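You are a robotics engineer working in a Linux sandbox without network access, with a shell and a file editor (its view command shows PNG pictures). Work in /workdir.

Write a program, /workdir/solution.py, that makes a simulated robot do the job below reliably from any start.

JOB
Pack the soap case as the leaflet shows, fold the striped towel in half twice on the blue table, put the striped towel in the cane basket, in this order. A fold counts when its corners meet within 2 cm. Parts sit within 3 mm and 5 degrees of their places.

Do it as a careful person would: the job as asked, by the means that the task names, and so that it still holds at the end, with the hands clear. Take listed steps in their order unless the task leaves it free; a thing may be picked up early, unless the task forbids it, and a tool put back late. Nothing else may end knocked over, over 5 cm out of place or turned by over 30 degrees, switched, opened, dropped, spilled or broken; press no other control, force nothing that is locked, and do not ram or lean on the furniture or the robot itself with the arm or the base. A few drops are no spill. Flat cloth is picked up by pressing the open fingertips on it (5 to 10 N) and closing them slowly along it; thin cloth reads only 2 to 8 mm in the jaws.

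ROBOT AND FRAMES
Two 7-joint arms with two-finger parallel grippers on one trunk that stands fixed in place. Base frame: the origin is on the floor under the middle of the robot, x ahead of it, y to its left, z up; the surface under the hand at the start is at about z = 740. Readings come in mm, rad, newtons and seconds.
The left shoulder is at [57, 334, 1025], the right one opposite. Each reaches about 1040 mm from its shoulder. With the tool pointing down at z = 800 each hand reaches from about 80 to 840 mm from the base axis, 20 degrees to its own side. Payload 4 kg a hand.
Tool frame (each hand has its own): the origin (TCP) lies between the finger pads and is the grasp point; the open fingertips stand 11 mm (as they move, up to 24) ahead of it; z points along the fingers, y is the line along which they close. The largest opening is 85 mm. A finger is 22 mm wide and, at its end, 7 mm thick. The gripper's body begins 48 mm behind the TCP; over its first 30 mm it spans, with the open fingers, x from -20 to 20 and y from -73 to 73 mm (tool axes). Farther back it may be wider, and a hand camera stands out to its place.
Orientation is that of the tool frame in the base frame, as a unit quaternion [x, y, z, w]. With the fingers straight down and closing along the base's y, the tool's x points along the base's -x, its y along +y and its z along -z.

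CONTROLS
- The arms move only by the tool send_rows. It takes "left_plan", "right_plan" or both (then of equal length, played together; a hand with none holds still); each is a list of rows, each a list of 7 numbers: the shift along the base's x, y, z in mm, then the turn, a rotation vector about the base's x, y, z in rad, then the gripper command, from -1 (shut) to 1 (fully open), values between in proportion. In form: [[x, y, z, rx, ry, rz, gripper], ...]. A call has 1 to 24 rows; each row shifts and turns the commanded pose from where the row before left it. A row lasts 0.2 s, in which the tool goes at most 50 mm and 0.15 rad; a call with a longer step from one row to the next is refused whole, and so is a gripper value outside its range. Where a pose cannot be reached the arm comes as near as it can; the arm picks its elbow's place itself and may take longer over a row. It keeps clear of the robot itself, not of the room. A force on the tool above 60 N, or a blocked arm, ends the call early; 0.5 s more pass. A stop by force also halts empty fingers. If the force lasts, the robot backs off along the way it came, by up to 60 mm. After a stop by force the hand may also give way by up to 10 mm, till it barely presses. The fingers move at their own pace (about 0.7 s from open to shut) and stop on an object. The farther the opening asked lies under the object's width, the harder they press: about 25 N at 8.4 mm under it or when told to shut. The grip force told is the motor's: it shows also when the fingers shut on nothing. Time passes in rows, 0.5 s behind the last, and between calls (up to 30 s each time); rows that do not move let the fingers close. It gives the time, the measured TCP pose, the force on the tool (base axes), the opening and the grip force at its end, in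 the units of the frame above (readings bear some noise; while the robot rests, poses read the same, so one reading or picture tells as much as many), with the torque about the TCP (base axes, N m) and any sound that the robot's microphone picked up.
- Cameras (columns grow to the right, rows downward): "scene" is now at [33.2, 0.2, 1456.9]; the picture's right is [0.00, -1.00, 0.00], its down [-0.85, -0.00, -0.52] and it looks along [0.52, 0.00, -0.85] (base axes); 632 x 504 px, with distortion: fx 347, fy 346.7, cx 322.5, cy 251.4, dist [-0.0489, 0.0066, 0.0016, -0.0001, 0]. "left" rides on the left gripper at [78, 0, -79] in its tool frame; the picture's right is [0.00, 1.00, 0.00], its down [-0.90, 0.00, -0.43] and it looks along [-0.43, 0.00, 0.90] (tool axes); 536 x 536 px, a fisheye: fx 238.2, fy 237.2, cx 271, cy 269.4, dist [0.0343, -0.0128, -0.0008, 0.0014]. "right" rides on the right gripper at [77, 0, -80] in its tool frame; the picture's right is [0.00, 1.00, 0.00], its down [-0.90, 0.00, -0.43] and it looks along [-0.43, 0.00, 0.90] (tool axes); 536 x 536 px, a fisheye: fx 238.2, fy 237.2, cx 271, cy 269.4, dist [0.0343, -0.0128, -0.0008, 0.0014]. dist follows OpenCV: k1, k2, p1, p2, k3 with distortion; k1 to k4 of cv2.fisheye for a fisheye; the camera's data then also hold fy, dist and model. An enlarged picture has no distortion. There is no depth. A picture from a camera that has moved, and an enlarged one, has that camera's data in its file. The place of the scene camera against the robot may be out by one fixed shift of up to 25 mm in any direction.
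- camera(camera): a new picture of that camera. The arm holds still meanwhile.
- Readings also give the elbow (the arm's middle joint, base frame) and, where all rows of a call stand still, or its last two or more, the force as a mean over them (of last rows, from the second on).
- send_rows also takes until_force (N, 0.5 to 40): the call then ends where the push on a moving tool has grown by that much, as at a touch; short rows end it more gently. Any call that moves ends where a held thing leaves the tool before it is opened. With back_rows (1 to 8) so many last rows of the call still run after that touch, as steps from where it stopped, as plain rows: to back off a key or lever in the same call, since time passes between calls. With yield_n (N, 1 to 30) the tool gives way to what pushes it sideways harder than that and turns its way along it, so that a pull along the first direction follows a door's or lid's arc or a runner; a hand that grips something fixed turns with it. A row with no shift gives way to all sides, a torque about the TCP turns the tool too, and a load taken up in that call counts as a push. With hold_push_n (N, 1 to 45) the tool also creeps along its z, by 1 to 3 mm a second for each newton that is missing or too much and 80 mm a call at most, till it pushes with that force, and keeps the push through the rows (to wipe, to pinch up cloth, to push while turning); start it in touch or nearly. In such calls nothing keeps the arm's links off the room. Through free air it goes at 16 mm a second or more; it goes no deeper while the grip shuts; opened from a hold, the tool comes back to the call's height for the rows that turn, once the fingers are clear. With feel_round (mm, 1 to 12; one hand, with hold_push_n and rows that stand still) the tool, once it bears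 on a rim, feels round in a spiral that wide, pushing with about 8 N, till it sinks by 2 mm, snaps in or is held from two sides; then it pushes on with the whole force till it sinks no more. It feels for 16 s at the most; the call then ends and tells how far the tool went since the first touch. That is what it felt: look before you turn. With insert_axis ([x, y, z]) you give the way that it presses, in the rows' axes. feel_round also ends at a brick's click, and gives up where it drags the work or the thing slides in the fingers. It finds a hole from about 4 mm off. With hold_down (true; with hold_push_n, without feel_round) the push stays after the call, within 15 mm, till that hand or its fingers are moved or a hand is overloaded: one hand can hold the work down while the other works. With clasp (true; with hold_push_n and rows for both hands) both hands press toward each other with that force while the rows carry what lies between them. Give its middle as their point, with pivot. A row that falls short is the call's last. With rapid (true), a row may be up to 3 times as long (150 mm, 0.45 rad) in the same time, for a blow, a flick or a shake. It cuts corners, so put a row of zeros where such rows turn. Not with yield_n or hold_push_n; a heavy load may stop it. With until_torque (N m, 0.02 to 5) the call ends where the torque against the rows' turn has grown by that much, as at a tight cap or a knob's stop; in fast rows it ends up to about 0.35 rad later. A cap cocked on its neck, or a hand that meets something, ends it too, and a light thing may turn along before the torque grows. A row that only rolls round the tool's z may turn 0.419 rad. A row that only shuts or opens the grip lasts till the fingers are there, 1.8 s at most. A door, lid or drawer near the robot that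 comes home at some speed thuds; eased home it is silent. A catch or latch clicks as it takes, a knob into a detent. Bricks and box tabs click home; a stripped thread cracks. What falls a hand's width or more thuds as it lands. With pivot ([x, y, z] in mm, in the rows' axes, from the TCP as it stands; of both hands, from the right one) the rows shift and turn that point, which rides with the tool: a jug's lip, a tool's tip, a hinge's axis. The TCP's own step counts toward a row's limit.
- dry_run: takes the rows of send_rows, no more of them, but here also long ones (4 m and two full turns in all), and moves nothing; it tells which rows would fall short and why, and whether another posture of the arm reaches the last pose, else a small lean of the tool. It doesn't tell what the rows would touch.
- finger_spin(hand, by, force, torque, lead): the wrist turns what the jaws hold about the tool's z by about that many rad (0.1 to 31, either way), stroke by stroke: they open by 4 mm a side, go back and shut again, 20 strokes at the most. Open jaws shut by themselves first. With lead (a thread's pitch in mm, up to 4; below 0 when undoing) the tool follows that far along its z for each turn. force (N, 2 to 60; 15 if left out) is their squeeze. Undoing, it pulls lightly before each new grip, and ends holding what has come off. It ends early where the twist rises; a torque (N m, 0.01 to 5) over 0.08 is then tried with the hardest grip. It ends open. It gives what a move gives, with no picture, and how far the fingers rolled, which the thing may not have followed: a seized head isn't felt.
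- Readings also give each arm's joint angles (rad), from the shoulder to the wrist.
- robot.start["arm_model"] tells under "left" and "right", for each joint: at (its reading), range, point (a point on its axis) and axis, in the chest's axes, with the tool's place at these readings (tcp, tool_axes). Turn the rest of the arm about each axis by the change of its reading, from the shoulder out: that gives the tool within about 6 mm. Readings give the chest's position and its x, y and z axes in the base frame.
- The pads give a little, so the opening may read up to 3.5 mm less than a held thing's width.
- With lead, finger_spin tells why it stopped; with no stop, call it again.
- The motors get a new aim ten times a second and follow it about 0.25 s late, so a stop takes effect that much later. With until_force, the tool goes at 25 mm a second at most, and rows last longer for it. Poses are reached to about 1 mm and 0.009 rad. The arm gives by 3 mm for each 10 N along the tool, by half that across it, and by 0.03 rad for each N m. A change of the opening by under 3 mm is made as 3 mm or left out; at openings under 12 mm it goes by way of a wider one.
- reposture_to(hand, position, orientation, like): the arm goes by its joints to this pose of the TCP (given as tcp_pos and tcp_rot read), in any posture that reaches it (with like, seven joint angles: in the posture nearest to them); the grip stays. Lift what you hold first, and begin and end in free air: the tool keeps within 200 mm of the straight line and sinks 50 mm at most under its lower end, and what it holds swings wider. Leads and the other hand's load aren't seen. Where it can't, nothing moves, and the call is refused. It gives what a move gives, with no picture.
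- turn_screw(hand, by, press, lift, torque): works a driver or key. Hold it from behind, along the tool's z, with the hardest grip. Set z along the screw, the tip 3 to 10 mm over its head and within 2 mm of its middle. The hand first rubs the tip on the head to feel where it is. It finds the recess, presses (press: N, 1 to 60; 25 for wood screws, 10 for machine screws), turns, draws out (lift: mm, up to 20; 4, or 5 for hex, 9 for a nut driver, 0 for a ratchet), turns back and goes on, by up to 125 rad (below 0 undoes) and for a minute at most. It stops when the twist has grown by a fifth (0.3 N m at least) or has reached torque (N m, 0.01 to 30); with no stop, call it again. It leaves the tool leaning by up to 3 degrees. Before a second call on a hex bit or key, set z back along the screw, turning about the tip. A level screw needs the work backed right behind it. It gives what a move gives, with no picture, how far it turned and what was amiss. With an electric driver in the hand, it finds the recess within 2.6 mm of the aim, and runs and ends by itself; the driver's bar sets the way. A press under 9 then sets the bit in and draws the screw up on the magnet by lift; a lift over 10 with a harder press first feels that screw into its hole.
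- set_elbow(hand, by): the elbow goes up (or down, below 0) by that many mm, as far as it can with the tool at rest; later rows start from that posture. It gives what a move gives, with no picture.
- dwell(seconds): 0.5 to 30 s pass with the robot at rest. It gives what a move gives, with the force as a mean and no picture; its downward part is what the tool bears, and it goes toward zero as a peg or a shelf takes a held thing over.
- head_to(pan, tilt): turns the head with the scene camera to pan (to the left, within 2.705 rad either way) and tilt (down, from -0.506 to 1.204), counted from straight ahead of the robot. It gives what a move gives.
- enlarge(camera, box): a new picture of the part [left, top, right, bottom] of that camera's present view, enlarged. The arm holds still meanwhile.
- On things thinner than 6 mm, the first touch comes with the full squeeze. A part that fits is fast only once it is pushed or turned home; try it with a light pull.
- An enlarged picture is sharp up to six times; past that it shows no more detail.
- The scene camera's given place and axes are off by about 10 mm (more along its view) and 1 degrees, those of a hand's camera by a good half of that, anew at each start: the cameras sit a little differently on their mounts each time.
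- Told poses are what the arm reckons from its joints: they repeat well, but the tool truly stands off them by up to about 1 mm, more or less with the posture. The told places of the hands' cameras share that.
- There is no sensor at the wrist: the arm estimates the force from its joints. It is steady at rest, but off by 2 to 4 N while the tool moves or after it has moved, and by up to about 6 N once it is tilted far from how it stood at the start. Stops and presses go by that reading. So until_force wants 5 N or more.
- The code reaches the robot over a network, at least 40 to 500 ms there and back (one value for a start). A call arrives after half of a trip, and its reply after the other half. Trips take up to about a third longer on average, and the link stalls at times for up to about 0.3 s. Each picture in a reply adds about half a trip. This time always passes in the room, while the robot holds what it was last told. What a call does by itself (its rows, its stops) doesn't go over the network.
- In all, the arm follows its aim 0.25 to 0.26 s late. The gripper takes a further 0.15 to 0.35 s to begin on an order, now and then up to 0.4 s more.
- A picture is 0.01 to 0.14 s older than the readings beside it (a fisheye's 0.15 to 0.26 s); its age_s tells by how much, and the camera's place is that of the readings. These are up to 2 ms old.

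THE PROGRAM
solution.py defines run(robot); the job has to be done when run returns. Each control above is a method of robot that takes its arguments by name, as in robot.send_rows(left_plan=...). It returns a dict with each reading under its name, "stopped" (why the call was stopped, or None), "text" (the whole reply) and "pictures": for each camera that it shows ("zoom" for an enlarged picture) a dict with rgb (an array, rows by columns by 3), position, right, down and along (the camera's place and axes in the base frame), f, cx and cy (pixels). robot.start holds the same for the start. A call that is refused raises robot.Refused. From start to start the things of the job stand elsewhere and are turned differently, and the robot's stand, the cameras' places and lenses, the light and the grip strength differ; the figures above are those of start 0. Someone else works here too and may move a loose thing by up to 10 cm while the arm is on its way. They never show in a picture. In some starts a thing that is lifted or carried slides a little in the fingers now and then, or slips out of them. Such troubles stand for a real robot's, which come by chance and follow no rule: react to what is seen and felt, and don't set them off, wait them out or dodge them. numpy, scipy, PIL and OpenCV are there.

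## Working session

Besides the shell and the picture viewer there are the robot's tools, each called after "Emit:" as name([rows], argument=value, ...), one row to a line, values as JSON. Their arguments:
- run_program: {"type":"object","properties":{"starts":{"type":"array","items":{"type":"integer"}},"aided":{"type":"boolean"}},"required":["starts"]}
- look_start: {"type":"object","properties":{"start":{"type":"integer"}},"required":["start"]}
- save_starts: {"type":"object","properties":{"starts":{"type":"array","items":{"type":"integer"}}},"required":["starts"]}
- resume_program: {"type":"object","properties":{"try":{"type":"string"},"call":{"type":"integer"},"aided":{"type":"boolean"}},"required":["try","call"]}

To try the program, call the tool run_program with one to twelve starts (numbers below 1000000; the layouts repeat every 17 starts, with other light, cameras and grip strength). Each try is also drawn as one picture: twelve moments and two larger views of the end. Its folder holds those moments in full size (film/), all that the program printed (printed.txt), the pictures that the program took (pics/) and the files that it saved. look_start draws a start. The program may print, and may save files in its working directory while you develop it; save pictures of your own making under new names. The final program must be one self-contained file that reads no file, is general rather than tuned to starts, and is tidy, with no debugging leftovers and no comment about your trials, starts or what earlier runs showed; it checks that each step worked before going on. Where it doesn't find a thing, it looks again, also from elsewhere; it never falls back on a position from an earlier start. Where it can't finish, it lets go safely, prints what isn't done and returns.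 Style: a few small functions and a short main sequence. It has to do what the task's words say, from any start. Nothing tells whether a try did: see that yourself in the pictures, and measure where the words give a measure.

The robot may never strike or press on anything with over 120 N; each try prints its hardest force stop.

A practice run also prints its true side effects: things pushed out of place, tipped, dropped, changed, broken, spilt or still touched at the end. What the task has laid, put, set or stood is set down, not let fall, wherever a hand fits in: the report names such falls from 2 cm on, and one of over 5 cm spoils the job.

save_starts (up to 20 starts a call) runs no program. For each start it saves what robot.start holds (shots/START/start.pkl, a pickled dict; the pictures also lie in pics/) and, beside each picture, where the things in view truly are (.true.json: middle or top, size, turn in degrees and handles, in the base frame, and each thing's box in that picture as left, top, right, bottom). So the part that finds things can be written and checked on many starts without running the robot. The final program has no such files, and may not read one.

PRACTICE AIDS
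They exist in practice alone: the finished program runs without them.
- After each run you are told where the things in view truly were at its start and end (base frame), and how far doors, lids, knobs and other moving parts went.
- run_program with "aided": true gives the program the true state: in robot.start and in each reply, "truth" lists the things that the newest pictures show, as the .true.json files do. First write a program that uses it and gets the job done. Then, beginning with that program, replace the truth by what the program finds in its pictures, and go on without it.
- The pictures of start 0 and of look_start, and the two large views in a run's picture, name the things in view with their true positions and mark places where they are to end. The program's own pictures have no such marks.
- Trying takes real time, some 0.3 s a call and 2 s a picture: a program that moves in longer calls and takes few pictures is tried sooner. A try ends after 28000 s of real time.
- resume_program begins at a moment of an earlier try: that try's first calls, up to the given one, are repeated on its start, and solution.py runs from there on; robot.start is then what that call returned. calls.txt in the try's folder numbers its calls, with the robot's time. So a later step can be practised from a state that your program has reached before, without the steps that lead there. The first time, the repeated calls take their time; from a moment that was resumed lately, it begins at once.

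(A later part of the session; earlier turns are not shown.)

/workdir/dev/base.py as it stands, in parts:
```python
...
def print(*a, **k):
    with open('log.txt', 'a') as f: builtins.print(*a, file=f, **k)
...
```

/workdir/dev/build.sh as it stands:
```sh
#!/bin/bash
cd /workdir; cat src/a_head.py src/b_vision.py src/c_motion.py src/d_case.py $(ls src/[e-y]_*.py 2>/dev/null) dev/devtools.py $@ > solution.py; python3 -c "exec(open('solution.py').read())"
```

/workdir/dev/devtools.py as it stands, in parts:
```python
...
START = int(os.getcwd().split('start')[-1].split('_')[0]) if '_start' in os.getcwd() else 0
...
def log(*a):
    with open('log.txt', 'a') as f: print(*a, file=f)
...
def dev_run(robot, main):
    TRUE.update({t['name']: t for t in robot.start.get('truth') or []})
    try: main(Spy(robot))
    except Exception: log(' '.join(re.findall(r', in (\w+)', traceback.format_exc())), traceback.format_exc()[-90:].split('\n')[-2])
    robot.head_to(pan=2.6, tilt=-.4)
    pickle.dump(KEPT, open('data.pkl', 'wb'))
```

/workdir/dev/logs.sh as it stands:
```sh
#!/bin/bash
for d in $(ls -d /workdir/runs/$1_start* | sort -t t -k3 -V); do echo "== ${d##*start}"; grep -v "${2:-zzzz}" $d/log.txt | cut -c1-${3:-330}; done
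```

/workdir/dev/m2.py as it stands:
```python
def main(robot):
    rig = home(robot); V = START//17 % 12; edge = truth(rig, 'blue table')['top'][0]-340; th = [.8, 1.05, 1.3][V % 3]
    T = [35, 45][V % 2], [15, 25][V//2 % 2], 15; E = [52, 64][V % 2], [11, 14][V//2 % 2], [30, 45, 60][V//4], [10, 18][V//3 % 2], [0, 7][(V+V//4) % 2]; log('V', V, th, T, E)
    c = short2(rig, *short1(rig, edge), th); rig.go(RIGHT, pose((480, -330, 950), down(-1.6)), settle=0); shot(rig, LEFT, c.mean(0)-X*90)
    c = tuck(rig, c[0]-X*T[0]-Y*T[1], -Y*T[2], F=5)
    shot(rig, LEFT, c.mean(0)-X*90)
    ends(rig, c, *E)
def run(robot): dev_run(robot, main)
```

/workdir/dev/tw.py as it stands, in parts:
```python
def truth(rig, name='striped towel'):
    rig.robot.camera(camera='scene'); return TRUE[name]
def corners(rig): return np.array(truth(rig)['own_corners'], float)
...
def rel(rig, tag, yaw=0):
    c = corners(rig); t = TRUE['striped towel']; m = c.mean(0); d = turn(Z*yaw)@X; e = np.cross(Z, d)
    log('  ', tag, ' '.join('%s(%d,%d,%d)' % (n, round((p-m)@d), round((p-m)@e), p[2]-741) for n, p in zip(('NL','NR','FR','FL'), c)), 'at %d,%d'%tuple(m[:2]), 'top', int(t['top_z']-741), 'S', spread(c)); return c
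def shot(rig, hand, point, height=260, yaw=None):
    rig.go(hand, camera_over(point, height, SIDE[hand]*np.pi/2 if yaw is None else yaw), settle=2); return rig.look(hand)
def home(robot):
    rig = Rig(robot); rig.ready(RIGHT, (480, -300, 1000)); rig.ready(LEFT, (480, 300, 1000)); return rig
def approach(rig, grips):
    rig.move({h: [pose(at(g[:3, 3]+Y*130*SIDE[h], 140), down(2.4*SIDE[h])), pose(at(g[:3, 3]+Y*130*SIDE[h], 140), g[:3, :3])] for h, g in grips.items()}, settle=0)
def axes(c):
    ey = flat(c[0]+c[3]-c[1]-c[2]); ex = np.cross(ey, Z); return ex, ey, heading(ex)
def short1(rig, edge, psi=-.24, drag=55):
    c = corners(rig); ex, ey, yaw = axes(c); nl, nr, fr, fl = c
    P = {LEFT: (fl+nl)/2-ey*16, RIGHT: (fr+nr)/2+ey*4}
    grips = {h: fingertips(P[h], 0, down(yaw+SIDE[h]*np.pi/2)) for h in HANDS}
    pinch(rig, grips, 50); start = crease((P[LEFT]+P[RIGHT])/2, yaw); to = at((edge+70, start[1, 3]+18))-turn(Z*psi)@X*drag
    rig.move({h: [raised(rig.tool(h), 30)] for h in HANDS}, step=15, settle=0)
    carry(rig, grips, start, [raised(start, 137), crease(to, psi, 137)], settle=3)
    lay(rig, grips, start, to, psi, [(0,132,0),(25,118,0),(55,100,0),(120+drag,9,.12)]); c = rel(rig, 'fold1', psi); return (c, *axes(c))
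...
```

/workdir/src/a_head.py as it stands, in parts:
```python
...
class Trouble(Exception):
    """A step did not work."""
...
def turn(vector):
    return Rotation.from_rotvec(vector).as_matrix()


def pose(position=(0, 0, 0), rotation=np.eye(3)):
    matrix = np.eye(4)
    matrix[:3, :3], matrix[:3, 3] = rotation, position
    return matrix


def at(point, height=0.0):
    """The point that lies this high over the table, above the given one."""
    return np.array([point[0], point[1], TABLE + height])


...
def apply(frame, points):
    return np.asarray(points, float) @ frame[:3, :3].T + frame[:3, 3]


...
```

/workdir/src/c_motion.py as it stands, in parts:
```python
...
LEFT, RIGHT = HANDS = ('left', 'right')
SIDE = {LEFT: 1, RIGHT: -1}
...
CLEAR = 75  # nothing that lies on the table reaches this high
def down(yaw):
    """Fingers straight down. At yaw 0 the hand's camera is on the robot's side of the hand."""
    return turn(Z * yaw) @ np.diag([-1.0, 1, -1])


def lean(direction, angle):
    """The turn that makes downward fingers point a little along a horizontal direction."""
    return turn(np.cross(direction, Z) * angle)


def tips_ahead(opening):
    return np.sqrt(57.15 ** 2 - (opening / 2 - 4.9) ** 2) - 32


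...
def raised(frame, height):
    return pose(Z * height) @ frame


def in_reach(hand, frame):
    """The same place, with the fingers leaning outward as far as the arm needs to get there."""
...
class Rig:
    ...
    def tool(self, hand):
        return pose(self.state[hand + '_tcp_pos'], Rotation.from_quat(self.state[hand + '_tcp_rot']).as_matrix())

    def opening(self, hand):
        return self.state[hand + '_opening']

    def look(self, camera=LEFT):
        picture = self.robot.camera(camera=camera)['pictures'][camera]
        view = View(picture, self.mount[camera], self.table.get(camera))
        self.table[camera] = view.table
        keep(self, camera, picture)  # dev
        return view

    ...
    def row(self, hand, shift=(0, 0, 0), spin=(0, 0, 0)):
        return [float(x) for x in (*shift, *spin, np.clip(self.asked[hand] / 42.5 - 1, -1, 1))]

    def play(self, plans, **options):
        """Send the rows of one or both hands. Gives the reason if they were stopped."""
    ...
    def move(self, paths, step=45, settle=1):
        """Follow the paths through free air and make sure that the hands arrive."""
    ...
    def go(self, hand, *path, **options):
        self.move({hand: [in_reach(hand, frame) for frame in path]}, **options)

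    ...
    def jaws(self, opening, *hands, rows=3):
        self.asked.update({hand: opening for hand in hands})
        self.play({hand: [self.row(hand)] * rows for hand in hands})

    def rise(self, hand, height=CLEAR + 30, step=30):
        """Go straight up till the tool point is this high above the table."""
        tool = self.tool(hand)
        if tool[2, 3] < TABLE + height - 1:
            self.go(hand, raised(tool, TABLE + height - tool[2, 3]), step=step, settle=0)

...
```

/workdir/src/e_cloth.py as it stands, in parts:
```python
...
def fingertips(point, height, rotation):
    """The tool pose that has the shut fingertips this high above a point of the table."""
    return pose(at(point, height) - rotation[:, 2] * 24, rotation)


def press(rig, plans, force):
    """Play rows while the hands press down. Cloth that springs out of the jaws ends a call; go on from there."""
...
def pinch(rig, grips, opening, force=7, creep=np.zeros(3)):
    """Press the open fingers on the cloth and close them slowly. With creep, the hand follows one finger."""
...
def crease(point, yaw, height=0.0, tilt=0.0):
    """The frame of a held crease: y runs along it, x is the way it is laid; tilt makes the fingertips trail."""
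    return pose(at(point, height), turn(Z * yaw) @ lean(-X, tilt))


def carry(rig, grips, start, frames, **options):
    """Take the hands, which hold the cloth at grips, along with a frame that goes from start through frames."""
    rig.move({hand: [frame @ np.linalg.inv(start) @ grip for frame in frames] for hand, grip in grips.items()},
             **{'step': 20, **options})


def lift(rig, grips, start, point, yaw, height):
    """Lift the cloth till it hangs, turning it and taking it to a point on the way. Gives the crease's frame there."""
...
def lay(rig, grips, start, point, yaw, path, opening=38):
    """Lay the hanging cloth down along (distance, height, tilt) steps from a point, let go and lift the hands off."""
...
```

```bash
cd /workdir
cat dev/kin.py | head -70; python3 -c "
import pickle,glob
s=pickle.load(open(sorted(glob.glob('shots/*/start.pkl'))[0],'rb'))
for h in ('left','right'): print([j['range'] for j in s['arm_model'][h]['joints']] if 'joints' in s['arm_model'][h] else s['arm_model'][h])"
```

```text
import numpy as np, pickle
from scipy.spatial.transform import Rotation as Rot
from scipy.optimize import least_squares
st=pickle.load(open('/workdir/shots/0/start.pkl','rb'))
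def fk(h,q):
    m=st['arm_model'][h];R=np.eye(3);t=np.zeros(3);pts=[]
    for p,a,d in zip(m['point'],m['axis'],np.array(q)-m['at']):
        p=np.array(p);pts.append(R@p+t);r=Rot.from_rotvec(np.array(a)/np.linalg.norm(a)*d).as_matrix()
        t=t+R@(p-r@p);R=R@r
    return R@m['tcp']+t+[0,0,1025],R@np.array(m['tool_axes']).T,np.array(pts)+[0,0,1025]
def ik(h,p,R,q0,j3):
    def f(q):
        P,Q,_=fk(h,q);return np.r_[(P-p)/100,Rot.from_matrix(Q@R.T).as_rotvec(),0.01*(q[2]-j3)]
    s=least_squares(f,q0);return s.x,np.abs(s.fun[:6]).max()
if __name__=='__main__':
    from base import down
    for h,s in(('left',1),('right',-1)):
        q0=np.array(st['arm_model'][h]['at']);q0[6]=1.2
        for j3 in(-.6,-.3,0,.3):
            q,e=ik(h,[480,300*s,1000],down(s*np.pi/2),q0,j3);print(h,q.round(2),round(e,4),fk(h,q)[2][3].round())
    P=fk('left',st['arm_model']['left']['at'])
    print(np.linalg.norm(P[2][3]-P[2][1]),np.linalg.norm(P[2][5]-P[2][3]),np.linalg.norm(P[0]-P[2][5]))
{'at': [-0.63495, 0.43668, -1.11911, 1.52751, 0.39497, 1.42349, 2.63597], 'range': [[-3.05433, 3.05433], [-2.19911, 2.19911], [-3.05433, 3.05433], [0.03491, 2.53073], [-3.05433, 3.05433], [-2.04204, 2.04204], [-3.05433, 3.05433]], 'point': [[60.0, 330.0, -128.4], [56.8, 334.3, 0.0], [124.7, 392.2, 190.6], [193.8, 439.7, 383.7], [371.8, 334.7, 355.8], [463.4, 283.9, 340.5], [463.6, 283.6, 173.0]], 'axis': [[0.0, 0.0, -1.0], [-0.5932, 0.8051, 0.0], [0.3405, 0.2509, 0.9061], [0.3974, 0.835, -0.3806], [0.8661, -0.4783, -0.1452], [0.4835, 0.8754, 0.0001], [0.0014, -0.0007, -1.0]], 'slides': [False, False, False, False, False, False, False], 'tcp': [463.8, 283.5, 31.0], 'tool_axes': [[-1.0, -0.001, -0.0014], [-0.001, 1.0, -0.0007], [0.0014, -0.0007, -1.0]]}
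{'at': [0.62745, 0.28658, -0.14818, 1.48789, 0.04241, 1.37026, 2.363], 'range': [[-3.05433, 3.05433], [-2.19911, 2.19911], [-3.05433, 3.05433], [0.03491, 2.53073], [-3.05433, 3.05433], [-2.04204, 2.04204], [-3.05433, 3.05433]], 'point': [[60.0, -330.0, -128.4], [63.2, -334.4, 0.0], [115.0, -304.6, 201.8], [158.7, -265.1, 403.9], [299.8, -117.2, 362.6], [373.6, -44.2, 341.5], [373.5, -44.1, 174.0]], 'axis': [[0.0, 0.0, 1.0], [-0.587, 0.8096, 0.0], [-0.2288, -0.1659, -0.9592], [-0.6952, 0.7176, 0.0417], [-0.698, -0.6878, 0.1992], [-0.7019, 0.7123, 0.0002], [0.0002, -0.0001, 1.0]], 'slides': [False, False, False, False, False, False, False], 'tcp': [373.4, -44.1, 32.0], 'tool_axes': [[-1.0, 0.0005, 0.0002], [0.0005, 1.0, 0.0001], [-0.0002, 0.0001, -1.0]]}
```

```bash
cd /workdir && ls -d runs/030* runs/031* | head -20; f=$(ls -d runs/030_*/ | head -1); grep -n -i -A14 "def fold2\|def run" $f/solution.py | cut -c1-260 | tail -50; for d in runs/030_*; do echo $d; tail -4 $d/log.txt | cut -c1-150; done | head -50
```

```text
runs/030_start339
runs/031_start220
runs/031_start237
runs/031_start254
runs/031_start271
runs/031_start288
runs/031_start305
runs/031_start322
runs/031_start339
runs/031_start356
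runs/031_start373
runs/031_start390
runs/031_start407
133:def run(robot):
134-    try: main(robot)
135-    except Abort: pass
136-def arrive(b, hs, want, tag):
137-    for h in hs:
138-        e = np.linalg.norm(b.pos(h)-want[h])
139-        if e > 12:
140-            print('   SHORT', tag, h, round(e), b.pos(h), b.last[h+'_joint angles']); raise Abort()
141-def go2(b, tg, tag='', **kw):
142-    r = go(b, tg, **kw)
143-    if r['stopped'] and 'left the tool' in r['stopped']:
144-        r = go(b, {h: [tg[h][-1]] for h in tg}, **kw)
145-    w = {h: [p for p, _, _ in tg[h] if p is not None] for h in tg}
146-    arrive(b, [h for h in w if w[h]], {h: w[h][-1] for h in w if w[h]}, tag)
147-    return r
--
296:def run(robot):
297-    try: main(robot)
298-    except Abort: pass
299-    robot.head_to(pan=2.6, tilt=-.4)
300-def rel(b, tag, d=np.array([1.,0,0])):
301-    t = truth(b, 'striped towel'); c = np.array(t['own_corners']); m = c.mean(0); e = np.cross(Z, d)
302-    print('  ', tag, ' '.join('%s(%d,%d,%d)' % (n, round((p-m)@d), round((p-m)@e), p[2]-741) for n, p in zip(('NL','NR','FR','FL'), c)), 'at %d,%d'%tuple(m[:2]), 'top', int(t['top_z']-741), 'S', spread(c)); return c
303-def path(b, P, R, d, pts, lean=0., step=20, tiltz=0, tag='lay'):
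304-    def pose(h, x, z, tz=0):
305-        Q = tilt(-d, lean*x/pts[-1][0]) @ R[h]; return tipto(P[h]+d*x, 740+z+(tz if h=='left' else -tz)/2, Q, 24), Q, None
306-    go2(b, {h: [pose(h, *p) for p in pts] for h in P}, tag, step=step)
307-def hangB(b, robot, c, ex, ey, yaw, hx=-12, tx=128, o=50, F=7, oh=-6, ot=-6):
308-    M=c.mean(0)
309-    R={'left':tilt(ex,.1)@down(yaw+np.pi),'right':tilt(-ex,.1)@down(yaw-np.pi)}
310-    P={'left':M+ex*hx+ey*oh,'right':M+ex*tx+ey*ot}
--
344:def run(robot):
345-    try: main(robot)
346-    except Abort: pass
347-def shift(b, dl, dr=None, step=10, settle=1):
348-    dr = dl if dr is None else dr
349-    go2(b, {'left': [(b.pos('left')+dl, None, None)], 'right': [(b.pos('right')+dr, None, None)]}, 'shift', step=step, settle=settle)
350-def path2(b, P, R, d, pts, step=20):
351-    """pts: (x, z, side, lean)"""
352-    e = np.cross(Z, d)
353-    def pose(h, x, z, y, lean):
354-        Q = tilt(-d, lean) @ R[h]; return tipto(P[h]+d*x+e*y, 740+z, Q, 24), Q, None
355-    go2(b, {h: [pose(h, *p) for p in pts] for h in P}, 'lay', step=step)
356-def hangB(b, robot, c, ex, ey, yaw, gap=2.5, lh=-.02, o=48, F=7, oh=0, tx=122, ot=-6, lt=.2, ds=0):
357-    M=c.mean(0); Nh=(c[0]+c[1])/2+ex*3.5; Fs=(c[2]+c[3])/2+ey*2.5
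358-    A=ex*(Nh@ex-gap-11)+ey*(Fs@ey+oh)
runs/030_start339
   ds9 t-.2 hang NL(8,8,31) NR(-6,-4,37) FR(-4,2,38) FL(4,-6,33) at 409,51 top 233 S 19
   ds9 t-.2 laid NL(1,11,0) NR(-2,-6,5) FR(1,1,3) FL(1,-6,2) at 449,43 top 32 S 18
   ds-3 hang NL(16,8,30) NR(-8,-3,39) FR(-8,1,37) FL(0,-5,33) at 406,60 top 232 S 28
   ds-3 laid NL(1,12,0) NR(0,-5,5) FR(-1,-1,3) FL(1,-6,2) at 448,54 top 30 S 18
```

```bash
cd /workdir
python3 - <<'E'
s=open('dev/tw.py').read()
i=s.index('def short1'); 
s=s[:i]+'''def short1(rig, edge, psi=.12, drag=55):
    c = corners(rig); ex, ey, yaw = axes(c); nl, nr, fr, fl = c
    P = {LEFT: (fl+nl)/2-ey*16, RIGHT: (fr+nr)/2+ey*4}
    grips = {h: fingertips(P[h], 0, down(yaw+SIDE[h]*np.pi/2)) for h in HANDS}
    pinch(rig, grips, 50); start = crease((P[LEFT]+P[RIGHT])/2, yaw); y = max(start[1, 3]+10, -125 if edge < 380 else -55); to = at((edge+48, y))-turn(Z*psi)@X*drag
    rig.move({h: [raised(rig.tool(h), 30)] for h in HANDS}, step=15, settle=0)
    carry(rig, grips, start, [raised(start, 137), crease(to, psi, 137)], settle=3)
    lay(rig, grips, start, to, psi, [(0,132,0),(25,118,0),(55,100,0),(120+drag,9,.12)]); c = rel(rig, 'fold1', psi); return (c, *axes(c))
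def short2(rig, edge, c, ex, ey, yaw, tx=127, oh=-.5, ot=-6, lt=.22, ds=4, th=0):
    M = c.mean(0); A = ex*(((c[0]+c[1])/2)@ex+3.5-2.5-11)+ey*(((c[2]+c[3])/2)@ey+2.5+oh); B = M+ex*tx+ey*ot
    grips = {RIGHT: fingertips(A, 0, lean(ex, -.02)@down(yaw-np.pi-.06)), LEFT: fingertips(B, 0, lean(-ex, lt)@down(yaw+np.pi))}
    approach(rig, grips); pinch(rig, grips, 48); grips[LEFT] = pose(ex*ds)@grips[LEFT]
    start = crease((A+B)/2, yaw-np.pi/2); to = (edge+30, max(M[1], -80 if edge < 380 else -30)); lift(rig, grips, start, (edge+40, to[1]), 0, 205); rel(rig, 'hang2')
    lay(rig, grips, start, to, 0, [(-70,205,th),(-70,130,th),(145,100,.15),(200,11,.15)]); return rel(rig, 'fold2')
def basket(rig):
    t = truth(rig, 'hamam basket'); return at(t['top']), np.radians(t['yaw']+90)
def tuck(rig, P, by, o=44, F=5, creep=0*X):
    g = {RIGHT: fingertips(P, 0, down(-np.pi/2))}; pinch(rig, g, o, F, creep); t = rig.tool(RIGHT)
    rig.move({RIGHT: [raised(t, 12), pose(by+Z*12)@t, pose(by+Z*9)@t]}, step=5); rig.jaws(o+6, RIGHT, rows=4); rig.rise(RIGHT); return rel(rig, 'free')
def butt(rig, E, o, h, F=12):
    tilt = lambda w: min(h/(w+7), .22)
    frame = lambda w: (lambda R: pose(at(E+X*(o-5-w/2), h/2)-R[:, 2]*tips_ahead(w), R))(lean(X, tilt(w))@down(-np.pi/2))
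    rig.asked[RIGHT] = o; rig.move({RIGHT: [raised(frame(o), CLEAR), raised(frame(o), 12)]})
    press(rig, {RIGHT: [rig.row(RIGHT)]*9}, F); log('   on', (rig.tool(RIGHT)-frame(o))[2, 3].round(1), rig.state['right_contact_force'], rig.state['right_torque']); rows = []; last = o
    for w in [*np.linspace(o, 15, round(o/6-1.5))[1:], 0, 0, 0, 0]:
        rig.asked[RIGHT] = w; w = max(w, 9); a, b = frame(last), frame(w); last = w
        rows.append(rig.row(RIGHT, (b-a)[:3, 3]*(1, 1, 0), Rotation.from_matrix(b[:3, :3]@a[:3, :3].T).as_rotvec()))
    press(rig, {RIGHT: rows}, F); log('   butt', rig.opening(RIGHT), rig.state['right_grip_force'])
def ends(rig, c, o, h, side):
    butt(rig, at((c[:, 0].min(), c[:, 1].mean()+side)), o, h); rel(rig, 'grasp'); rig.look(RIGHT)
    p = at(apply(rig.tool(RIGHT), Z*24)); grips = {RIGHT: fingertips(p, 0, down(-np.pi/2))}; start = crease(p, np.pi); L = 200-o+15
    C, a = basket(rig); d = turn(Z*a)@X
    carry(rig, grips, start, [crease(p+X*x, np.pi, z) for x, z in [(0,20),(15,60),(.3*L,.75*L),(.6*L,L+20),(.6*L,L+60)]])
    if rel(rig, 'hang3')[:, 2].min() < 790: return
    rig.look(RIGHT); Q = C-np.cross(Z, d)*(69-side)
    def reach(f): return in_reach(RIGHT, f@np.linalg.inv(start)@grips[RIGHT])
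    rig.move({RIGHT: [reach(crease(Q+d*95, a+np.pi, L+60))]}, step=25, settle=3)
    rig.move({RIGHT: [reach(crease(Q+d*x, a+np.pi, z)) for x, z in [(95, L+15), (70, L-10), (35, L-38), (-55, 35), (-65, 12)]]}, step=20); rel(rig, 'laid', a); rig.look(RIGHT)
    rig.asked[RIGHT] = o; rig.play({RIGHT: [rig.row(RIGHT, -d*(o-10)/6)]*3+[rig.row(RIGHT)]*2})
    rig.rise(RIGHT); rel(rig, 'END', a); shot(rig, RIGHT, C)
'''
open('dev/tw.py','w').write(s)
open('dev/m2.py','w').write('''def main(robot):
    rig = home(robot); V = START//17 % 12; edge = truth(rig, 'blue table')['top'][0]-340
    T = [35, 48][V % 2], 20, [15, 25][V//2 % 2], [0, 8][V//4 % 2]; E = [52, 66][V % 2], [3.5, 5.5][V//2 % 2], [25, 45, 65][V % 3]; log('V', V, T, E)
    c = short2(rig, edge, *short1(rig, edge)); rig.go(LEFT, pose((480, 330, 950), down(1.6)), settle=0); shot(rig, RIGHT, c.mean(0)+X*60)
    c = tuck(rig, c[0]+X*T[0]+Y*T[1], Y*T[2]+X*T[3])
    shot(rig, RIGHT, c.mean(0)+X*60)
    ends(rig, c, *E)
def run(robot): dev_run(robot, main)
''')
E
dev/build.sh dev/tw.py dev/m2.py; python3 -c "print([2040+V*17+l for V,l in enumerate([4,7,8,1,3,0,5,11,12,14,15,16])])"
```

```text
[2044, 2064, 2082, 2092, 2111, 2125, 2147, 2170, 2188, 2207, 2225, 2243]
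```

Emit:
run_program(starts=[2044,2064,2082], aided=true)

```text
start 2044: the program ran to its end; ended at 106 s after 46 calls; force stops 0; side effects: hamam towel is still touched; picture: runs/044_start2044/film.png
truly, at the start (base frame, mm): copper soap case middle [605.0, 451.0, 756.0], turned -171.0 degrees; soap strainer middle [535.0, 155.0, 761.0], turned 7.0 degrees; laurel soap middle [531.0, 298.0, 757.0], turned -133.0 degrees; rose soap middle [756.0, 440.0, 757.0], turned 121.0 degrees; pumice stone middle [809.0, 344.0, 757.0], turned -121.0 degrees; henna pot middle [732.0, 341.0, 757.0], turned 23.0 degrees; copper case lid middle [719.0, 194.0, 769.0], turned 88.0 degrees; striped towel middle [620.0, -111.0, 741.0], its own corners [[466.0, 89.0, 741.0], [488.0, -311.0, 741.0], [765.0, -306.0, 741.0], [743.0, 94.0, 741.0]], 100% lying open; blue table top [750.0, -70.0, 740.0], turned -90.0 degrees; hamam basket top [683.0, -461.0, 745.0], turned -87.0 degrees; cane basket middle [683.0, -461.0, 760.0], turned -87.0 degrees
truly, at the end (base frame, mm): copper soap case middle [605.0, 451.0, 756.0], turned -171.0 degrees; soap strainer middle [608.0, 165.0, 761.0], turned 5.0 degrees; laurel soap middle [531.0, 298.0, 757.0], turned -133.0 degrees; rose soap middle [756.0, 440.0, 757.0], turned 121.0 degrees; pumice stone middle [809.0, 344.0, 757.0], turned -121.0 degrees; henna pot middle [732.0, 341.0, 757.0], turned 23.0 degrees; copper case lid middle [728.0, 195.0, 769.0], turned 93.0 degrees; striped towel middle [601.0, -30.0, 868.0], its own corners [[594.0, -65.0, 961.0], [571.0, -78.0, 761.0], [599.0, -59.0, 955.0], [598.0, -49.0, 962.0]], 13% lying open; blue table top [750.0, -70.0, 740.0], turned -90.0 degrees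; hamam basket top [683.0, -461.0, 745.0], turned -87.0 degrees

start 2064: the program ran to its end; ended at 133 s after 51 calls; force stops 0; side effects: hamam towel is still touched; picture: runs/044_start2064/film.png
truly, at the start (base frame, mm): copper soap case middle [597.0, 360.0, 756.0], turned -86.0 degrees; soap strainer middle [479.0, 360.0, 761.0], turned -109.0 degrees; laurel soap middle [562.0, 544.0, 757.0], turned 179.0 degrees; rose soap middle [734.0, 557.0, 757.0], turned 60.0 degrees; pumice stone middle [445.0, 528.0, 757.0], turned 8.0 degrees; henna pot middle [625.0, 554.0, 757.0], turned -151.0 degrees; copper case lid middle [732.0, 356.0, 769.0], turned -109.0 degrees; striped towel middle [600.0, 1.0, 741.0], its own corners [[441.0, 198.0, 741.0], [473.0, -202.0, 741.0], [750.0, -190.0, 741.0], [718.0, 209.0, 741.0]], 100% lying open; blue table top [750.0, 30.0, 740.0], turned -90.0 degrees; hamam basket top [680.0, -337.0, 745.0], turned -94.0 degrees
truly, at the end (base frame, mm): copper soap case middle [597.0, 360.0, 756.0], turned -86.0 degrees; soap strainer middle [479.0, 360.0, 761.0], turned -109.0 degrees; laurel soap middle [562.0, 544.0, 757.0], turned 179.0 degrees; rose soap middle [734.0, 557.0, 757.0], turned 60.0 degrees; pumice stone middle [445.0, 528.0, 757.0], turned 8.0 degrees; henna pot middle [625.0, 554.0, 757.0], turned -151.0 degrees; copper case lid middle [732.0, 356.0, 769.0], turned -109.0 degrees; striped towel middle [612.0, 20.0, 874.0], its own corners [[587.0, -28.0, 961.0], [499.0, 12.0, 790.0], [601.0, -26.0, 938.0], [591.0, -31.0, 949.0]], 13% lying open; blue table top [750.0, 30.0, 740.0], turned -90.0 degrees; hamam basket top [680.0, -337.0, 745.0], turned -94.0 degrees; cane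 basket middle [680.0, -337.0, 760.0], turned -94.0 degrees

start 2082: the program ran to its end; ended at 119 s after 52 calls; force stops 0; side effects: hamam towel is still touched; picture: runs/044_start2082/film.png
truly, at the start (base frame, mm): copper soap case middle [539.0, 154.0, 756.0], turned -87.0 degrees; soap strainer middle [435.0, 165.0, 761.0], turned -97.0 degrees; laurel soap middle [749.0, 412.0, 757.0], turned -21.0 degrees; rose soap middle [604.0, 386.0, 757.0], turned 101.0 degrees; pumice stone middle [540.0, 321.0, 757.0], turned -22.0 degrees; henna pot middle [666.0, 335.0, 757.0], turned 7.0 degrees; copper case lid middle [674.0, 178.0, 769.0], turned -83.0 degrees; striped towel middle [560.0, -150.0, 741.0], its own corners [[393.0, 40.0, 741.0], [441.0, -358.0, 741.0], [718.0, -335.0, 741.0], [669.0, 63.0, 741.0]], 100% lying open; blue table top [700.0, -120.0, 740.0], turned -90.0 degrees; hamam basket top [581.0, -533.0, 745.0], turned -73.0 degrees; cane basket middle [581.0, -533.0, 760.0], turned -73.0 degrees; leaflet middle [882.0, 113.0, 873.0], turned -97.0 degrees
truly, at the end (base frame, mm): copper soap case middle [572.0, 167.0, 756.0], turned -74.0 degrees; soap strainer middle [435.0, 165.0, 761.0], turned -97.0 degrees; laurel soap middle [749.0, 412.0, 757.0], turned -21.0 degrees; rose soap middle [604.0, 386.0, 757.0], turned 101.0 degrees; pumice stone middle [540.0, 321.0, 757.0], turned -22.0 degrees; henna pot middle [666.0, 335.0, 757.0], turned 7.0 degrees; copper case lid middle [674.0, 178.0, 769.0], turned -83.0 degrees; striped towel middle [543.0, -50.0, 869.0], its own corners [[489.0, -95.0, 983.0], [519.0, -95.0, 784.0], [485.0, -58.0, 941.0], [498.0, -77.0, 954.0]], 11% lying open; blue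 table top [700.0, -120.0, 740.0], turned -90.0 degrees; leaflet middle [882.0, 113.0, 873.0], turned -97.0 degrees
```

```bash
cd /workdir && dev/logs.sh 044 "xxx" | cut -c1-220
```

```text
== 2044
V 0 (35, 20, 15, 0) (52, 3.5, 25)
   pinch (2.4, 37.9) (2.4, 37.9)
   fold1 NL(1,207,1) NR(-6,-194,1) FR(2,-207,0) FL(3,194,0) at 461,-47 top 17 S 414
   pinch (2.0, 37.9) (2.8, 37.4)
   hang2 NL(-12,-5,18) NR(5,-11,39) FR(10,10,20) FL(-4,5,21) at 445,-88 top 222 S 29
   fold2 NL(-10,-6,2) NR(16,-12,1) FR(-1,10,0) FL(-4,6,1) at 465,-80 top 33 S 28
   pinch (3.6, 14.9)
   free NL(-3,-9,0) NR(7,-14,1) FR(-6,6,0) FL(2,18,2) at 465,-63 top 27 S 32
   on -0.7 [-1.3, -0.2, 11.4] [-0.26, 0.02, 0.07]
   butt 7.2 22.2
   grasp NL(-4,-3,2) NR(0,-13,11) FR(3,2,1) FL(2,13,7) at 497,-59 top 37 S 26
   hang3 NL(4,-2,220) NR(-20,-16,20) FR(9,3,215) FL(8,14,221) at 590,-62 top 244 S 205
== 2064
V 1 (48, 20, 15, 0) (66, 3.5, 45)
   pinch (2.3, 33.4) (2.3, 33.7)
   fold1 NL(1,207,1) NR(-5,-194,1) FR(2,-207,0) FL(2,194,0) at 459,15 top 15 S 414
   pinch (2.9, 3.2) (4.0, 6.7)
   hang2 NL(-16,-2,15) NR(5,-7,39) FR(10,8,20) FL(1,1,21) at 445,-46 top 220 S 32
   fold2 NL(-12,-4,2) NR(16,-10,1) FR(-2,12,0) FL(-3,2,1) at 462,-40 top 31 S 28
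   pinch (2.3, 34.2)
   free NL(-5,0,3) NR(13,-10,1) FR(-4,10,0) FL(-5,1,1) at 462,-37 top 28 S 26
   on -0.7 [-3.0, -1.1, 12.5] [-0.28, 0.08, 0.09]
   butt 8.8 34.2
   grasp NL(-9,2,14) NR(7,-7,5) FR(5,5,0) FL(-4,0,6) at 504,-29 top 33 S 20
   hang3 NL(18,-12,220) NR(-71,37,48) FR(32,-10,197) FL(22,-15,207) at 569,-16 top 231 S 200
== 2082
V 2 (35, 20, 25, 0) (52, 5.5, 65)
   pinch (2.5, 32.1) (2.5, 31.8)
   fold1 NL(0,208,2) NR(-6,-195,0) FR(1,-205,0) FL(6,192,0) at 412,-119 top 17 S 412
   pinch (2.0, 31.9) (5.6, 3.3)
   hang2 NL(-10,-16,23) NR(8,6,26) FR(8,9,19) FL(-6,1,23) at 394,-135 top 223 S 31
   fold2 NL(-4,-16,0) NR(6,5,0) FR(0,9,1) FL(-1,2,2) at 411,-125 top 23 S 25
   pinch (7.3, 4.7)
   free NL(-6,-11,2) NR(6,0,0) FR(0,4,1) FL(0,8,3) at 406,-114 top 22 S 20
   on -1.3 [-1.7, -1.0, 11.6] [-0.05, 0.46, 0.15]
   butt 10.9 29.0
   grasp NL(-8,-4,38) NR(8,-4,0) FR(2,2,0) FL(-2,8,12) at 411,-104 top 38 S 41
   hang3 NL(-9,-14,242) NR(21,-16,44) FR(-13,25,199) FL(0,4,212) at 497,-81 top 251 S 200
```

```bash
cd /workdir
cp dev/tw.py dev/tw_mirror.py
python3 - <<'E'
s=open('dev/tw.py').read()
i=s.index('def short1'); j=s.index('def basket')
s=s[:i]+'''def short1(rig, edge, psi=-.24, drag=55, wipe=False):
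    c = corners(rig); ex, ey, yaw = axes(c); nl, nr, fr, fl = c
    P = {LEFT: (fl+nl)/2-ey*16, RIGHT: (fr+nr)/2+ey*4}
    grips = {h: fingertips(P[h], 0, down(yaw+SIDE[h]*np.pi/2)) for h in HANDS}
    pinch(rig, grips, 50); start = crease((P[LEFT]+P[RIGHT])/2, yaw); H = at((edge+70, start[1, 3]+18)); d = turn(Z*psi)@X; to = H-d*drag
    rig.move({h: [raised(rig.tool(h), 30)] for h in HANDS}, step=15, settle=0)
    if wipe:
        y = H[1]; carry(rig, grips, start, [raised(start, 137), crease((edge-35, y), 0, 145)], settle=3)
        carry(rig, grips, start, [crease((edge-35, y), 0, 85), crease((edge+100, y), 0, 70, .1), crease(H+d*85, psi, 55, .12)])
        lay(rig, grips, start, to, psi, [(120+drag, 9, .12)])
    else:
        carry(rig, grips, start, [raised(start, 137), crease(to, psi, 137)], settle=3)
        lay(rig, grips, start, to, psi, [(0,132,0),(25,118,0),(55,100,0),(120+drag,9,.12)])
    c = rel(rig, 'fold1', psi); return (c, *axes(c))
def hang2(rig, edge, c, ex, ey, yaw, tx=127, oh=-.5, ot=-6, lt=.25, ds=4):
    M = c.mean(0); A = ex*(((c[0]+c[1])/2)@ex+3.5-2.5-11)+ey*(((c[2]+c[3])/2)@ey+2.5+oh); B = M+ex*tx+ey*ot
    grips = {LEFT: fingertips(A, 0, lean(ex, -.02)@down(yaw+np.pi-.06)), RIGHT: fingertips(B, 0, lean(-ex, lt)@down(yaw-np.pi))}
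    approach(rig, grips); pinch(rig, grips, 48); grips[RIGHT] = pose(ex*ds)@grips[RIGHT]
    start = crease((A+B)/2, yaw+np.pi/2); to = (edge+40, max(M[1], -60 if edge < 380 else -20)); top = lift(rig, grips, start, to, 0, 205); rel(rig, 'hang2')
    return {h: top@np.linalg.inv(start)@g for h, g in grips.items()}, top
def about_tips(g, spin, shift=0*X):
    p = apply(g, Z*24); return pose(p+shift, turn(spin))@pose(-p)@g
'''+s[j:]
open('dev/tw.py','w').write(s)
open('dev/m2.py','w').write('''def brief(rig, tag):
    c = corners(rig); log('%-12s' % tag, 'lat', (c[:, 1]-c[:, 1].mean()).round().astype(int), 'long', (c[:, 2].mean()-c[:, 2]).round().astype(int), 'x', (c[:, 0]-c[:, 0].mean()).round().astype(int))
def main(robot):
    rig = home(robot); V = START//17 % 12; edge = truth(rig, 'blue table')['top'][0]-340
    g, top = hang2(rig, edge, *short1(rig, edge, wipe=V % 2)); L, R = LEFT, RIGHT
    tests = [('L trail', L, Y*.45, 0*X), ('L lead', L, -Y*.45, 0*X), ('R trail', R, Y*.45, 0*X), ('R lead', R, -Y*.45, 0*X), ('L yaw+', L, Z*.35, 0*X), ('L yaw-', L, -Z*.35, 0*X), ('R yaw+', R, Z*.35, 0*X), ('R yaw-', R, -Z*.3, 0*X),
        ('L pitch in', L, -X*.3, 0*X), ('R pitch in', R, X*.25, 0*X), ('R pitch out', R, -X*.15, 0*X), ('L up', L, 0*X, Z*30), ('R up', R, 0*X, Z*30), ('wider', R, 0*X, -Y*7), ('closer', R, 0*X, Y*12)]
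    for tag, h, spin, shift in tests:
        try: rig.move({**{k: [v] for k, v in g.items()}, h: [about_tips(g[h], spin, shift)]}, step=10, settle=5); brief(rig, tag)
        except Trouble: log(tag, 'no')
    rig.move({k: [v] for k, v in g.items()}, step=10, settle=5); brief(rig, 'back')
    lay(rig, g, top, top[:3, 3], 0, [(-75,205,0),(-75,130,0),(135,100,.15),(190,11,.15)]); rel(rig, 'fold2')
def run(robot): dev_run(robot, main)
''')
E
dev/build.sh dev/tw.py dev/m2.py; python3 -c "print([2244+V*17+l for V,l in enumerate([11,1])])"
```

```text
[2255, 2262]
```

Emit:
run_program(starts=[2255,2262], aided=true)

```text
start 2255: the program ran to its end; ended at 112 s after 60 calls; force stops 0; side effects: none; picture: runs/045_start2255/film.png
truly, at the start (base frame, mm): copper soap case middle [589.0, 248.0, 756.0], turned -75.0 degrees; soap strainer middle [430.0, 254.0, 761.0], turned -122.0 degrees; laurel soap middle [397.0, 443.0, 757.0], turned -2.0 degrees; rose soap middle [580.0, 443.0, 757.0], turned -36.0 degrees; pumice stone middle [678.0, 500.0, 757.0], turned -173.0 degrees; henna pot middle [515.0, 385.0, 757.0], turned -86.0 degrees; copper case lid middle [729.0, 295.0, 769.0], turned 95.0 degrees; striped towel middle [579.0, -69.0, 741.0], its own corners [[418.0, 126.0, 741.0], [455.0, -274.0, 741.0], [731.0, -259.0, 741.0], [693.0, 139.0, 741.0]], 100% lying open; blue table top [700.0, -20.0, 740.0], turned -90.0 degrees; hamam basket top [614.0, -440.0, 745.0], turned -117.0 degrees
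truly, at the end (base frame, mm): copper soap case middle [589.0, 248.0, 756.0], turned -75.0 degrees; soap strainer middle [430.0, 254.0, 761.0], turned -122.0 degrees; laurel soap middle [397.0, 443.0, 757.0], turned -2.0 degrees; rose soap middle [580.0, 443.0, 757.0], turned -36.0 degrees; pumice stone middle [678.0, 500.0, 757.0], turned -173.0 degrees; henna pot middle [515.0, 385.0, 757.0], turned -86.0 degrees; copper case lid middle [729.0, 295.0, 769.0], turned 95.0 degrees; striped towel middle [511.0, -58.0, 747.0], its own corners [[412.0, 6.0, 741.0], [411.0, -8.0, 746.0], [413.0, 1.0, 744.0], [414.0, -5.0, 743.0]], 26% lying open; blue table top [700.0, -20.0, 740.0], turned -90.0 degrees; hamam basket top [623.0, -444.0, 745.0], turned -120.0 degrees; cane basket middle [623.0, -444.0, 760.0], turned -120.0 degrees; leaflet middle [918.0, 185.0, 873.0], turned -89.0 degrees

start 2262: the program ran to its end; ended at 138 s after 62 calls; force stops 0; side effects: none; picture: runs/045_start2262/film.png
truly, at the start (base frame, mm): copper soap case middle [564.0, 272.0, 756.0], turned -94.0 degrees; soap strainer middle [435.0, 306.0, 761.0], turned -103.0 degrees; laurel soap middle [773.0, 286.0, 757.0], turned 14.0 degrees; rose soap middle [566.0, 430.0, 757.0], turned -101.0 degrees; pumice stone middle [734.0, 439.0, 757.0], turned 49.0 degrees; henna pot middle [675.0, 502.0, 757.0], turned -1.0 degrees; copper case lid middle [678.0, 273.0, 769.0], turned -85.0 degrees; striped towel middle [596.0, -67.0, 741.0], its own corners [[427.0, 121.0, 741.0], [480.0, -277.0, 741.0], [756.0, -250.0, 741.0], [703.0, 147.0, 741.0]], 100% lying open; blue table top [700.0, -20.0, 740.0], turned -90.0 degrees; hamam basket top [542.0, -418.0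, 745.0], turned -85.0 degrees; leaflet middle [914.0, 294.0, 873.0], turned -92.0 degrees; cane basket middle [542.0, -418.0, 760.0], turned -85.0 degrees
truly, at the end (base frame, mm): copper soap case middle [564.0, 272.0, 756.0], turned -94.0 degrees; soap strainer middle [435.0, 306.0, 761.0], turned -103.0 degrees; laurel soap middle [773.0, 286.0, 757.0], turned 14.0 degrees; rose soap middle [566.0, 430.0, 757.0], turned -101.0 degrees; pumice stone middle [734.0, 439.0, 757.0], turned 49.0 degrees; henna pot middle [675.0, 502.0, 757.0], turned -1.0 degrees; copper case lid middle [678.0, 273.0, 769.0], turned -85.0 degrees; striped towel middle [511.0, -44.0, 745.0], its own corners [[415.0, 28.0, 741.0], [432.0, 34.0, 743.0], [413.0, 19.0, 744.0], [421.0, 18.0, 743.0]], 28% lying open; blue table top [700.0, -20.0, 740.0], turned -90.0 degrees; cane basket middle [542.0, -418.0, 760.0], turned -85.0 degrees; leaflet middle [914.0, 294.0, 873.0], turned -92.0 degrees
```

```bash
cd /workdir && dev/logs.sh 045 "^      " | cut -c1-140
```

```text
== 2255
   pinch (2.5, 30.0) (2.5, 29.5)
   fold1 NL(-1,208,1) NR(-6,-194,1) FR(3,-207,0) FL(4,193,0) at 434,-49 top 17 S 415
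   pinch (1.9, 29.8) (3.1, 29.6)
   hang2 NL(8,15,22) NR(-5,-5,26) FR(-4,-5,21) FL(2,-6,21) at 395,8 top 223 S 24
L trail      lat [ 8 -1  0 -7] long [ 5 -6 -2  2] x [ 15 -10  -8   4]
L lead       lat [14 -9 -2 -2] long [ 2 -1  0  0] x [ 8 -8 -4  4]
R trail      lat [13 -7 -2 -3] long [ 3 -3 -1  1] x [ 12 -10  -8   5]
R lead       lat [ 9 -5  0 -4] long [ 3 -2 -1  1] x [ 8 -6 -4  3]
L yaw+       lat [10 -4 -1 -4] long [ 3 -3 -1  2] x [12 -8 -7  3]
L yaw-       lat [14 -7 -3 -3] long [ 1 -3  0  1] x [ 10 -10  -3   3]
R yaw+       lat [10 -8  0 -2] long [ 2 -2 -1  1] x [ 9 -5 -3  0]
R yaw-       lat [ 9 -5 -1 -2] long [ 4 -4 -2  2] x [ 14 -14  -9   8]
L pitch in   lat [10 -6 -2 -2] long [ 2 -2  0 -1] x [ 16 -16 -14  12]
R pitch in   lat [  6 -10   1   2] long [ 3 -2 -2  0] x [ 12 -14  -8   8]
R pitch out  lat [ 8 -8  1 -1] long [ 2 -2 -2  0] x [ 14 -12 -11   8]
L up         lat [ 14 -10  -1  -2] long [0 0 0 1] x [ 3 -5 -1  2]
R up         lat [-3 -8  9  2] long [ 8 -4 -5  2] x [ 11 -10  -9   7]
wider        lat [ 8 -9  1  1] long [ 4 -2 -2  1] x [ 12 -12  -9   9]
closer       lat [ 8 -8  0 -1] long [ 3 -2 -2  0] x [ 14 -13 -12  10]
back         lat [ 8 -8  0  0] long [ 4 -2 -2  0] x [ 14 -13 -11  11]
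   fold2 NL(0,8,0) NR(-2,-6,5) FR(0,2,3) FL(2,-4,2) at 412,-1 top 26 S 15
== 2262
   pinch (2.3, 34.9) (2.3, 35.3)
   fold1 NL(1,207,1) NR(-3,-194,1) FR(1,-207,0) FL(2,194,0) at 434,-47 top 15 S 414
   pinch (2.0, 34.2) (4.0, 8.3)
   hang2 NL(12,6,18) NR(-6,6,40) FR(-7,-7,21) FL(0,-5,21) at 407,16 top 221 S 28
L trail      lat [-3 12 -2 -7] long [ 11 -18   1   5] x [ 20 -14  -8   2]
L lead       lat [ 5  2 -7 -1] long [ 6 -9  4  0] x [ 15 -20  -3   7]
R trail      lat [ 2  7 -8 -1] long [ 10 -16   4   2] x [ 11  -6 -11   5]
R lead       lat [ 3  7 -7 -4] long [  7 -12   4   2] x [ 13  -9 -13   9]
L yaw+       lat [ 4  6 -7 -4] long [  6 -12   4   2] x [ 17 -13  -9   6]
L yaw-       lat [ 2  6 -6 -4] long [  8 -15   4   2] x [ 16 -13 -16  13]
R yaw+       lat [ 4  4 -4 -4] long [  5 -12   4   3] x [ 13  -9 -11   8]
R yaw-       lat [ 0  8 -6 -4] long [  9 -16   4   2] x [ 14 -10 -14  10]
L pitch in   lat [ 3  9 -7 -6] long [  8 -14   6   2] x [ 19 -16 -18  14]
R pitch in   lat [ 0 10 -6 -4] long [  8 -16   4   2] x [ 13  -7 -10   4]
R pitch out  lat [ 2  9 -6 -6] long [  7 -15   5   2] x [ 16 -10 -14   8]
L up         lat [ 3  8 -5 -5] long [  6 -17   8   2] x [ 10  -8 -10   8]
R up         lat [-8 13 -2 -3] long [  9 -12   1   1] x [ 14 -12 -10   8]
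wider        lat [-2 12 -4 -6] long [  9 -16   4   2] x [ 17 -10 -14   7]
closer       lat [ 5  6 -5 -5] long [  7 -16   7   2] x [12 -7 -6  1]
back         lat [ 3  9 -5 -6] long [  7 -16   6   2] x [ 15  -7 -11   3]
   fold2 NL(-5,3,0) NR(12,9,2) FR(-7,-6,3) FL(1,-7,2) at 420,24 top 29 S 24
```

```bash
cd /workdir
python3 - <<'E'
s=open('dev/tw.py').read()
i=s.index('def hang2')
s=s[:i]+'''def about_tips(g, spin, shift=0*X):
    p = apply(g, Z*24); return pose(p+shift, turn(spin))@pose(-p)@g
def short2(rig, edge, c, ex, ey, yaw, creep=0, trail=.3, pulse=0, hold=0, tx=127, oh=-.5, ot=-6, lt=.25, ds=4):
    M = c.mean(0); A = ex*(((c[0]+c[1])/2)@ex+3.5-2.5-11)+ey*(((c[2]+c[3])/2)@ey+2.5+oh); B = M+ex*tx+ey*ot
    grips = {LEFT: fingertips(A, 0, lean(ex, -.02)@down(yaw+np.pi-.06)), RIGHT: fingertips(B, 0, lean(-ex, lt)@down(yaw-np.pi))}
    approach(rig, grips); pinch(rig, grips, 48, 7, ey*creep); grips[RIGHT] = pose(ex*ds)@grips[RIGHT]
    grips = {h: pose(ey*creep*22)@g for h, g in grips.items()}
    start = crease((A+B)/2+ey*creep*22, yaw+np.pi/2); to = (edge+40, max(M[1], -60 if edge < 380 else -20)); top = lift(rig, grips, start, to, 0, 205); rel(rig, 'hang2')
    g = {h: top@np.linalg.inv(start)@g for h, g in grips.items()}
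    if pulse: rig.move({LEFT: [g[LEFT]], RIGHT: [raised(g[RIGHT], pulse)]}, step=10, settle=4)
    def at_(x, z, t, extra, up):
        f = crease((to[0]+x, to[1]), 0, z, t)@np.linalg.inv(top); return {LEFT: about_tips(f@g[LEFT], Y*extra), RIGHT: raised(f@g[RIGHT], up)}
    steps = [at_(-75, 205, 0, trail, hold), at_(-75, 130, 0, trail, hold), at_(135, 100, .15, max(trail-.15, 0), hold), at_(190, 11, .15, 0, 0)]
    rig.move({h: [p[h] for p in steps] for h in HANDS}, step=20); lay(rig, g, top, to, 0, [(190, 11, .15)]); return rel(rig, 'fold2')
def basket(rig):
    t = truth(rig, 'hamam basket'); return at(t['top']), np.radians(t['yaw']+90)
def ends(rig, c, o, F, side, mode, last):
    inset = 12; P = at((c[:, 0].max()+inset+o/2-4, c[:, 1].mean()-side)); grips = {RIGHT: raised(fingertips(P, 0, down(-np.pi/2)), 4)}
    pinch(rig, grips, o, F, X*mode); rel(rig, 'grasp'); rig.look(RIGHT)
    grips = {RIGHT: rig.tool(RIGHT)}; start = crease(apply(grips[RIGHT], Z*24), np.pi); p = start[:3, 3]; L = 200-o-inset+15
    C, a = basket(rig) if last else (at((rig.edge+170, c[0, 1]-70)), 0); d = turn(Z*a)@X
    carry(rig, grips, start, [crease(p+X*x, np.pi, z) for x, z in [(0,20),(15,60),(.3*L,.75*L),(.6*L,L+20),(.6*L,L+60)]])
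    if rel(rig, 'hang3')[:, 2].min() < 790: raise Trouble('lost')
    Q = C+np.cross(Z, d)*(69-side)+d*(o*(mode+1)/2-20)
    def reach(f): return in_reach(RIGHT, f@np.linalg.inv(start)@grips[RIGHT])
    rig.move({RIGHT: [reach(crease(Q+d*75, a+np.pi, L+60))]}, step=25, settle=3)
    rig.move({RIGHT: [reach(crease(Q+d*x, a+np.pi, z)) for x, z in [(75, L+15), (55, L-10), (25, L-35), (-75, 35), (-65, 14)]]}, step=20); rel(rig, 'laid', a); rig.look(RIGHT)
    if mode >= 0 or rig.undo:
        press(rig, {RIGHT: [rig.row(RIGHT)]*5}, F); rows = []; last = 8
        for w in np.linspace(16, o-6, 8):
            rig.asked[RIGHT] = w; rows.append(rig.row(RIGHT, -mode*d*(w-last)/2)); last = w
        press(rig, {RIGHT: rows+[rig.row(RIGHT)]*2}, F)
    else: rig.asked[RIGHT] = 50; rig.play({RIGHT: [rig.row(RIGHT, d*7)]*3+[rig.row(RIGHT)]*2})
    rig.rise(RIGHT); c = rel(rig, 'END', a); shot(rig, RIGHT, C); return c
'''
open('dev/tw.py','w').write(s)
open('dev/m2.py','w').write('''def main(robot):
    rig = home(robot); V = START//17 % 12; rig.edge = edge = truth(rig, 'blue table')['top'][0]-340; rig.undo = V//2 % 2
    T = [-.6, .5, 1, .7][V % 4], [.2, .35][V//6], *[(35, 0), (0, 15), (35, 10)][V % 3]; E = [68, 80][V % 2], [12, 16][V//2 % 2], [25, 45][V//4 % 2]; log('V', V, T, E, 'undo', rig.undo)
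    c = short2(rig, edge, *short1(rig, edge), *T); rig.go(LEFT, pose((480, 330, 950), down(1.6)), settle=0); shot(rig, RIGHT, c.mean(0)+X*60)
    for k, mode in enumerate([(1, -1), (-1, 1)][V % 3 > 0]): log('  mode', mode); c = ends(rig, c, *E, mode, k)
def run(robot): dev_run(robot, main)
''')
E
dev/build.sh dev/tw.py dev/m2.py; python3 -c "print([2448+V*17+l for V,l in enumerate([4,7,8,1,3,0,5,11,12,14,15,16])])"
```

```text
[2452, 2472, 2490, 2500, 2519, 2533, 2555, 2578, 2596, 2615, 2633, 2651]
```

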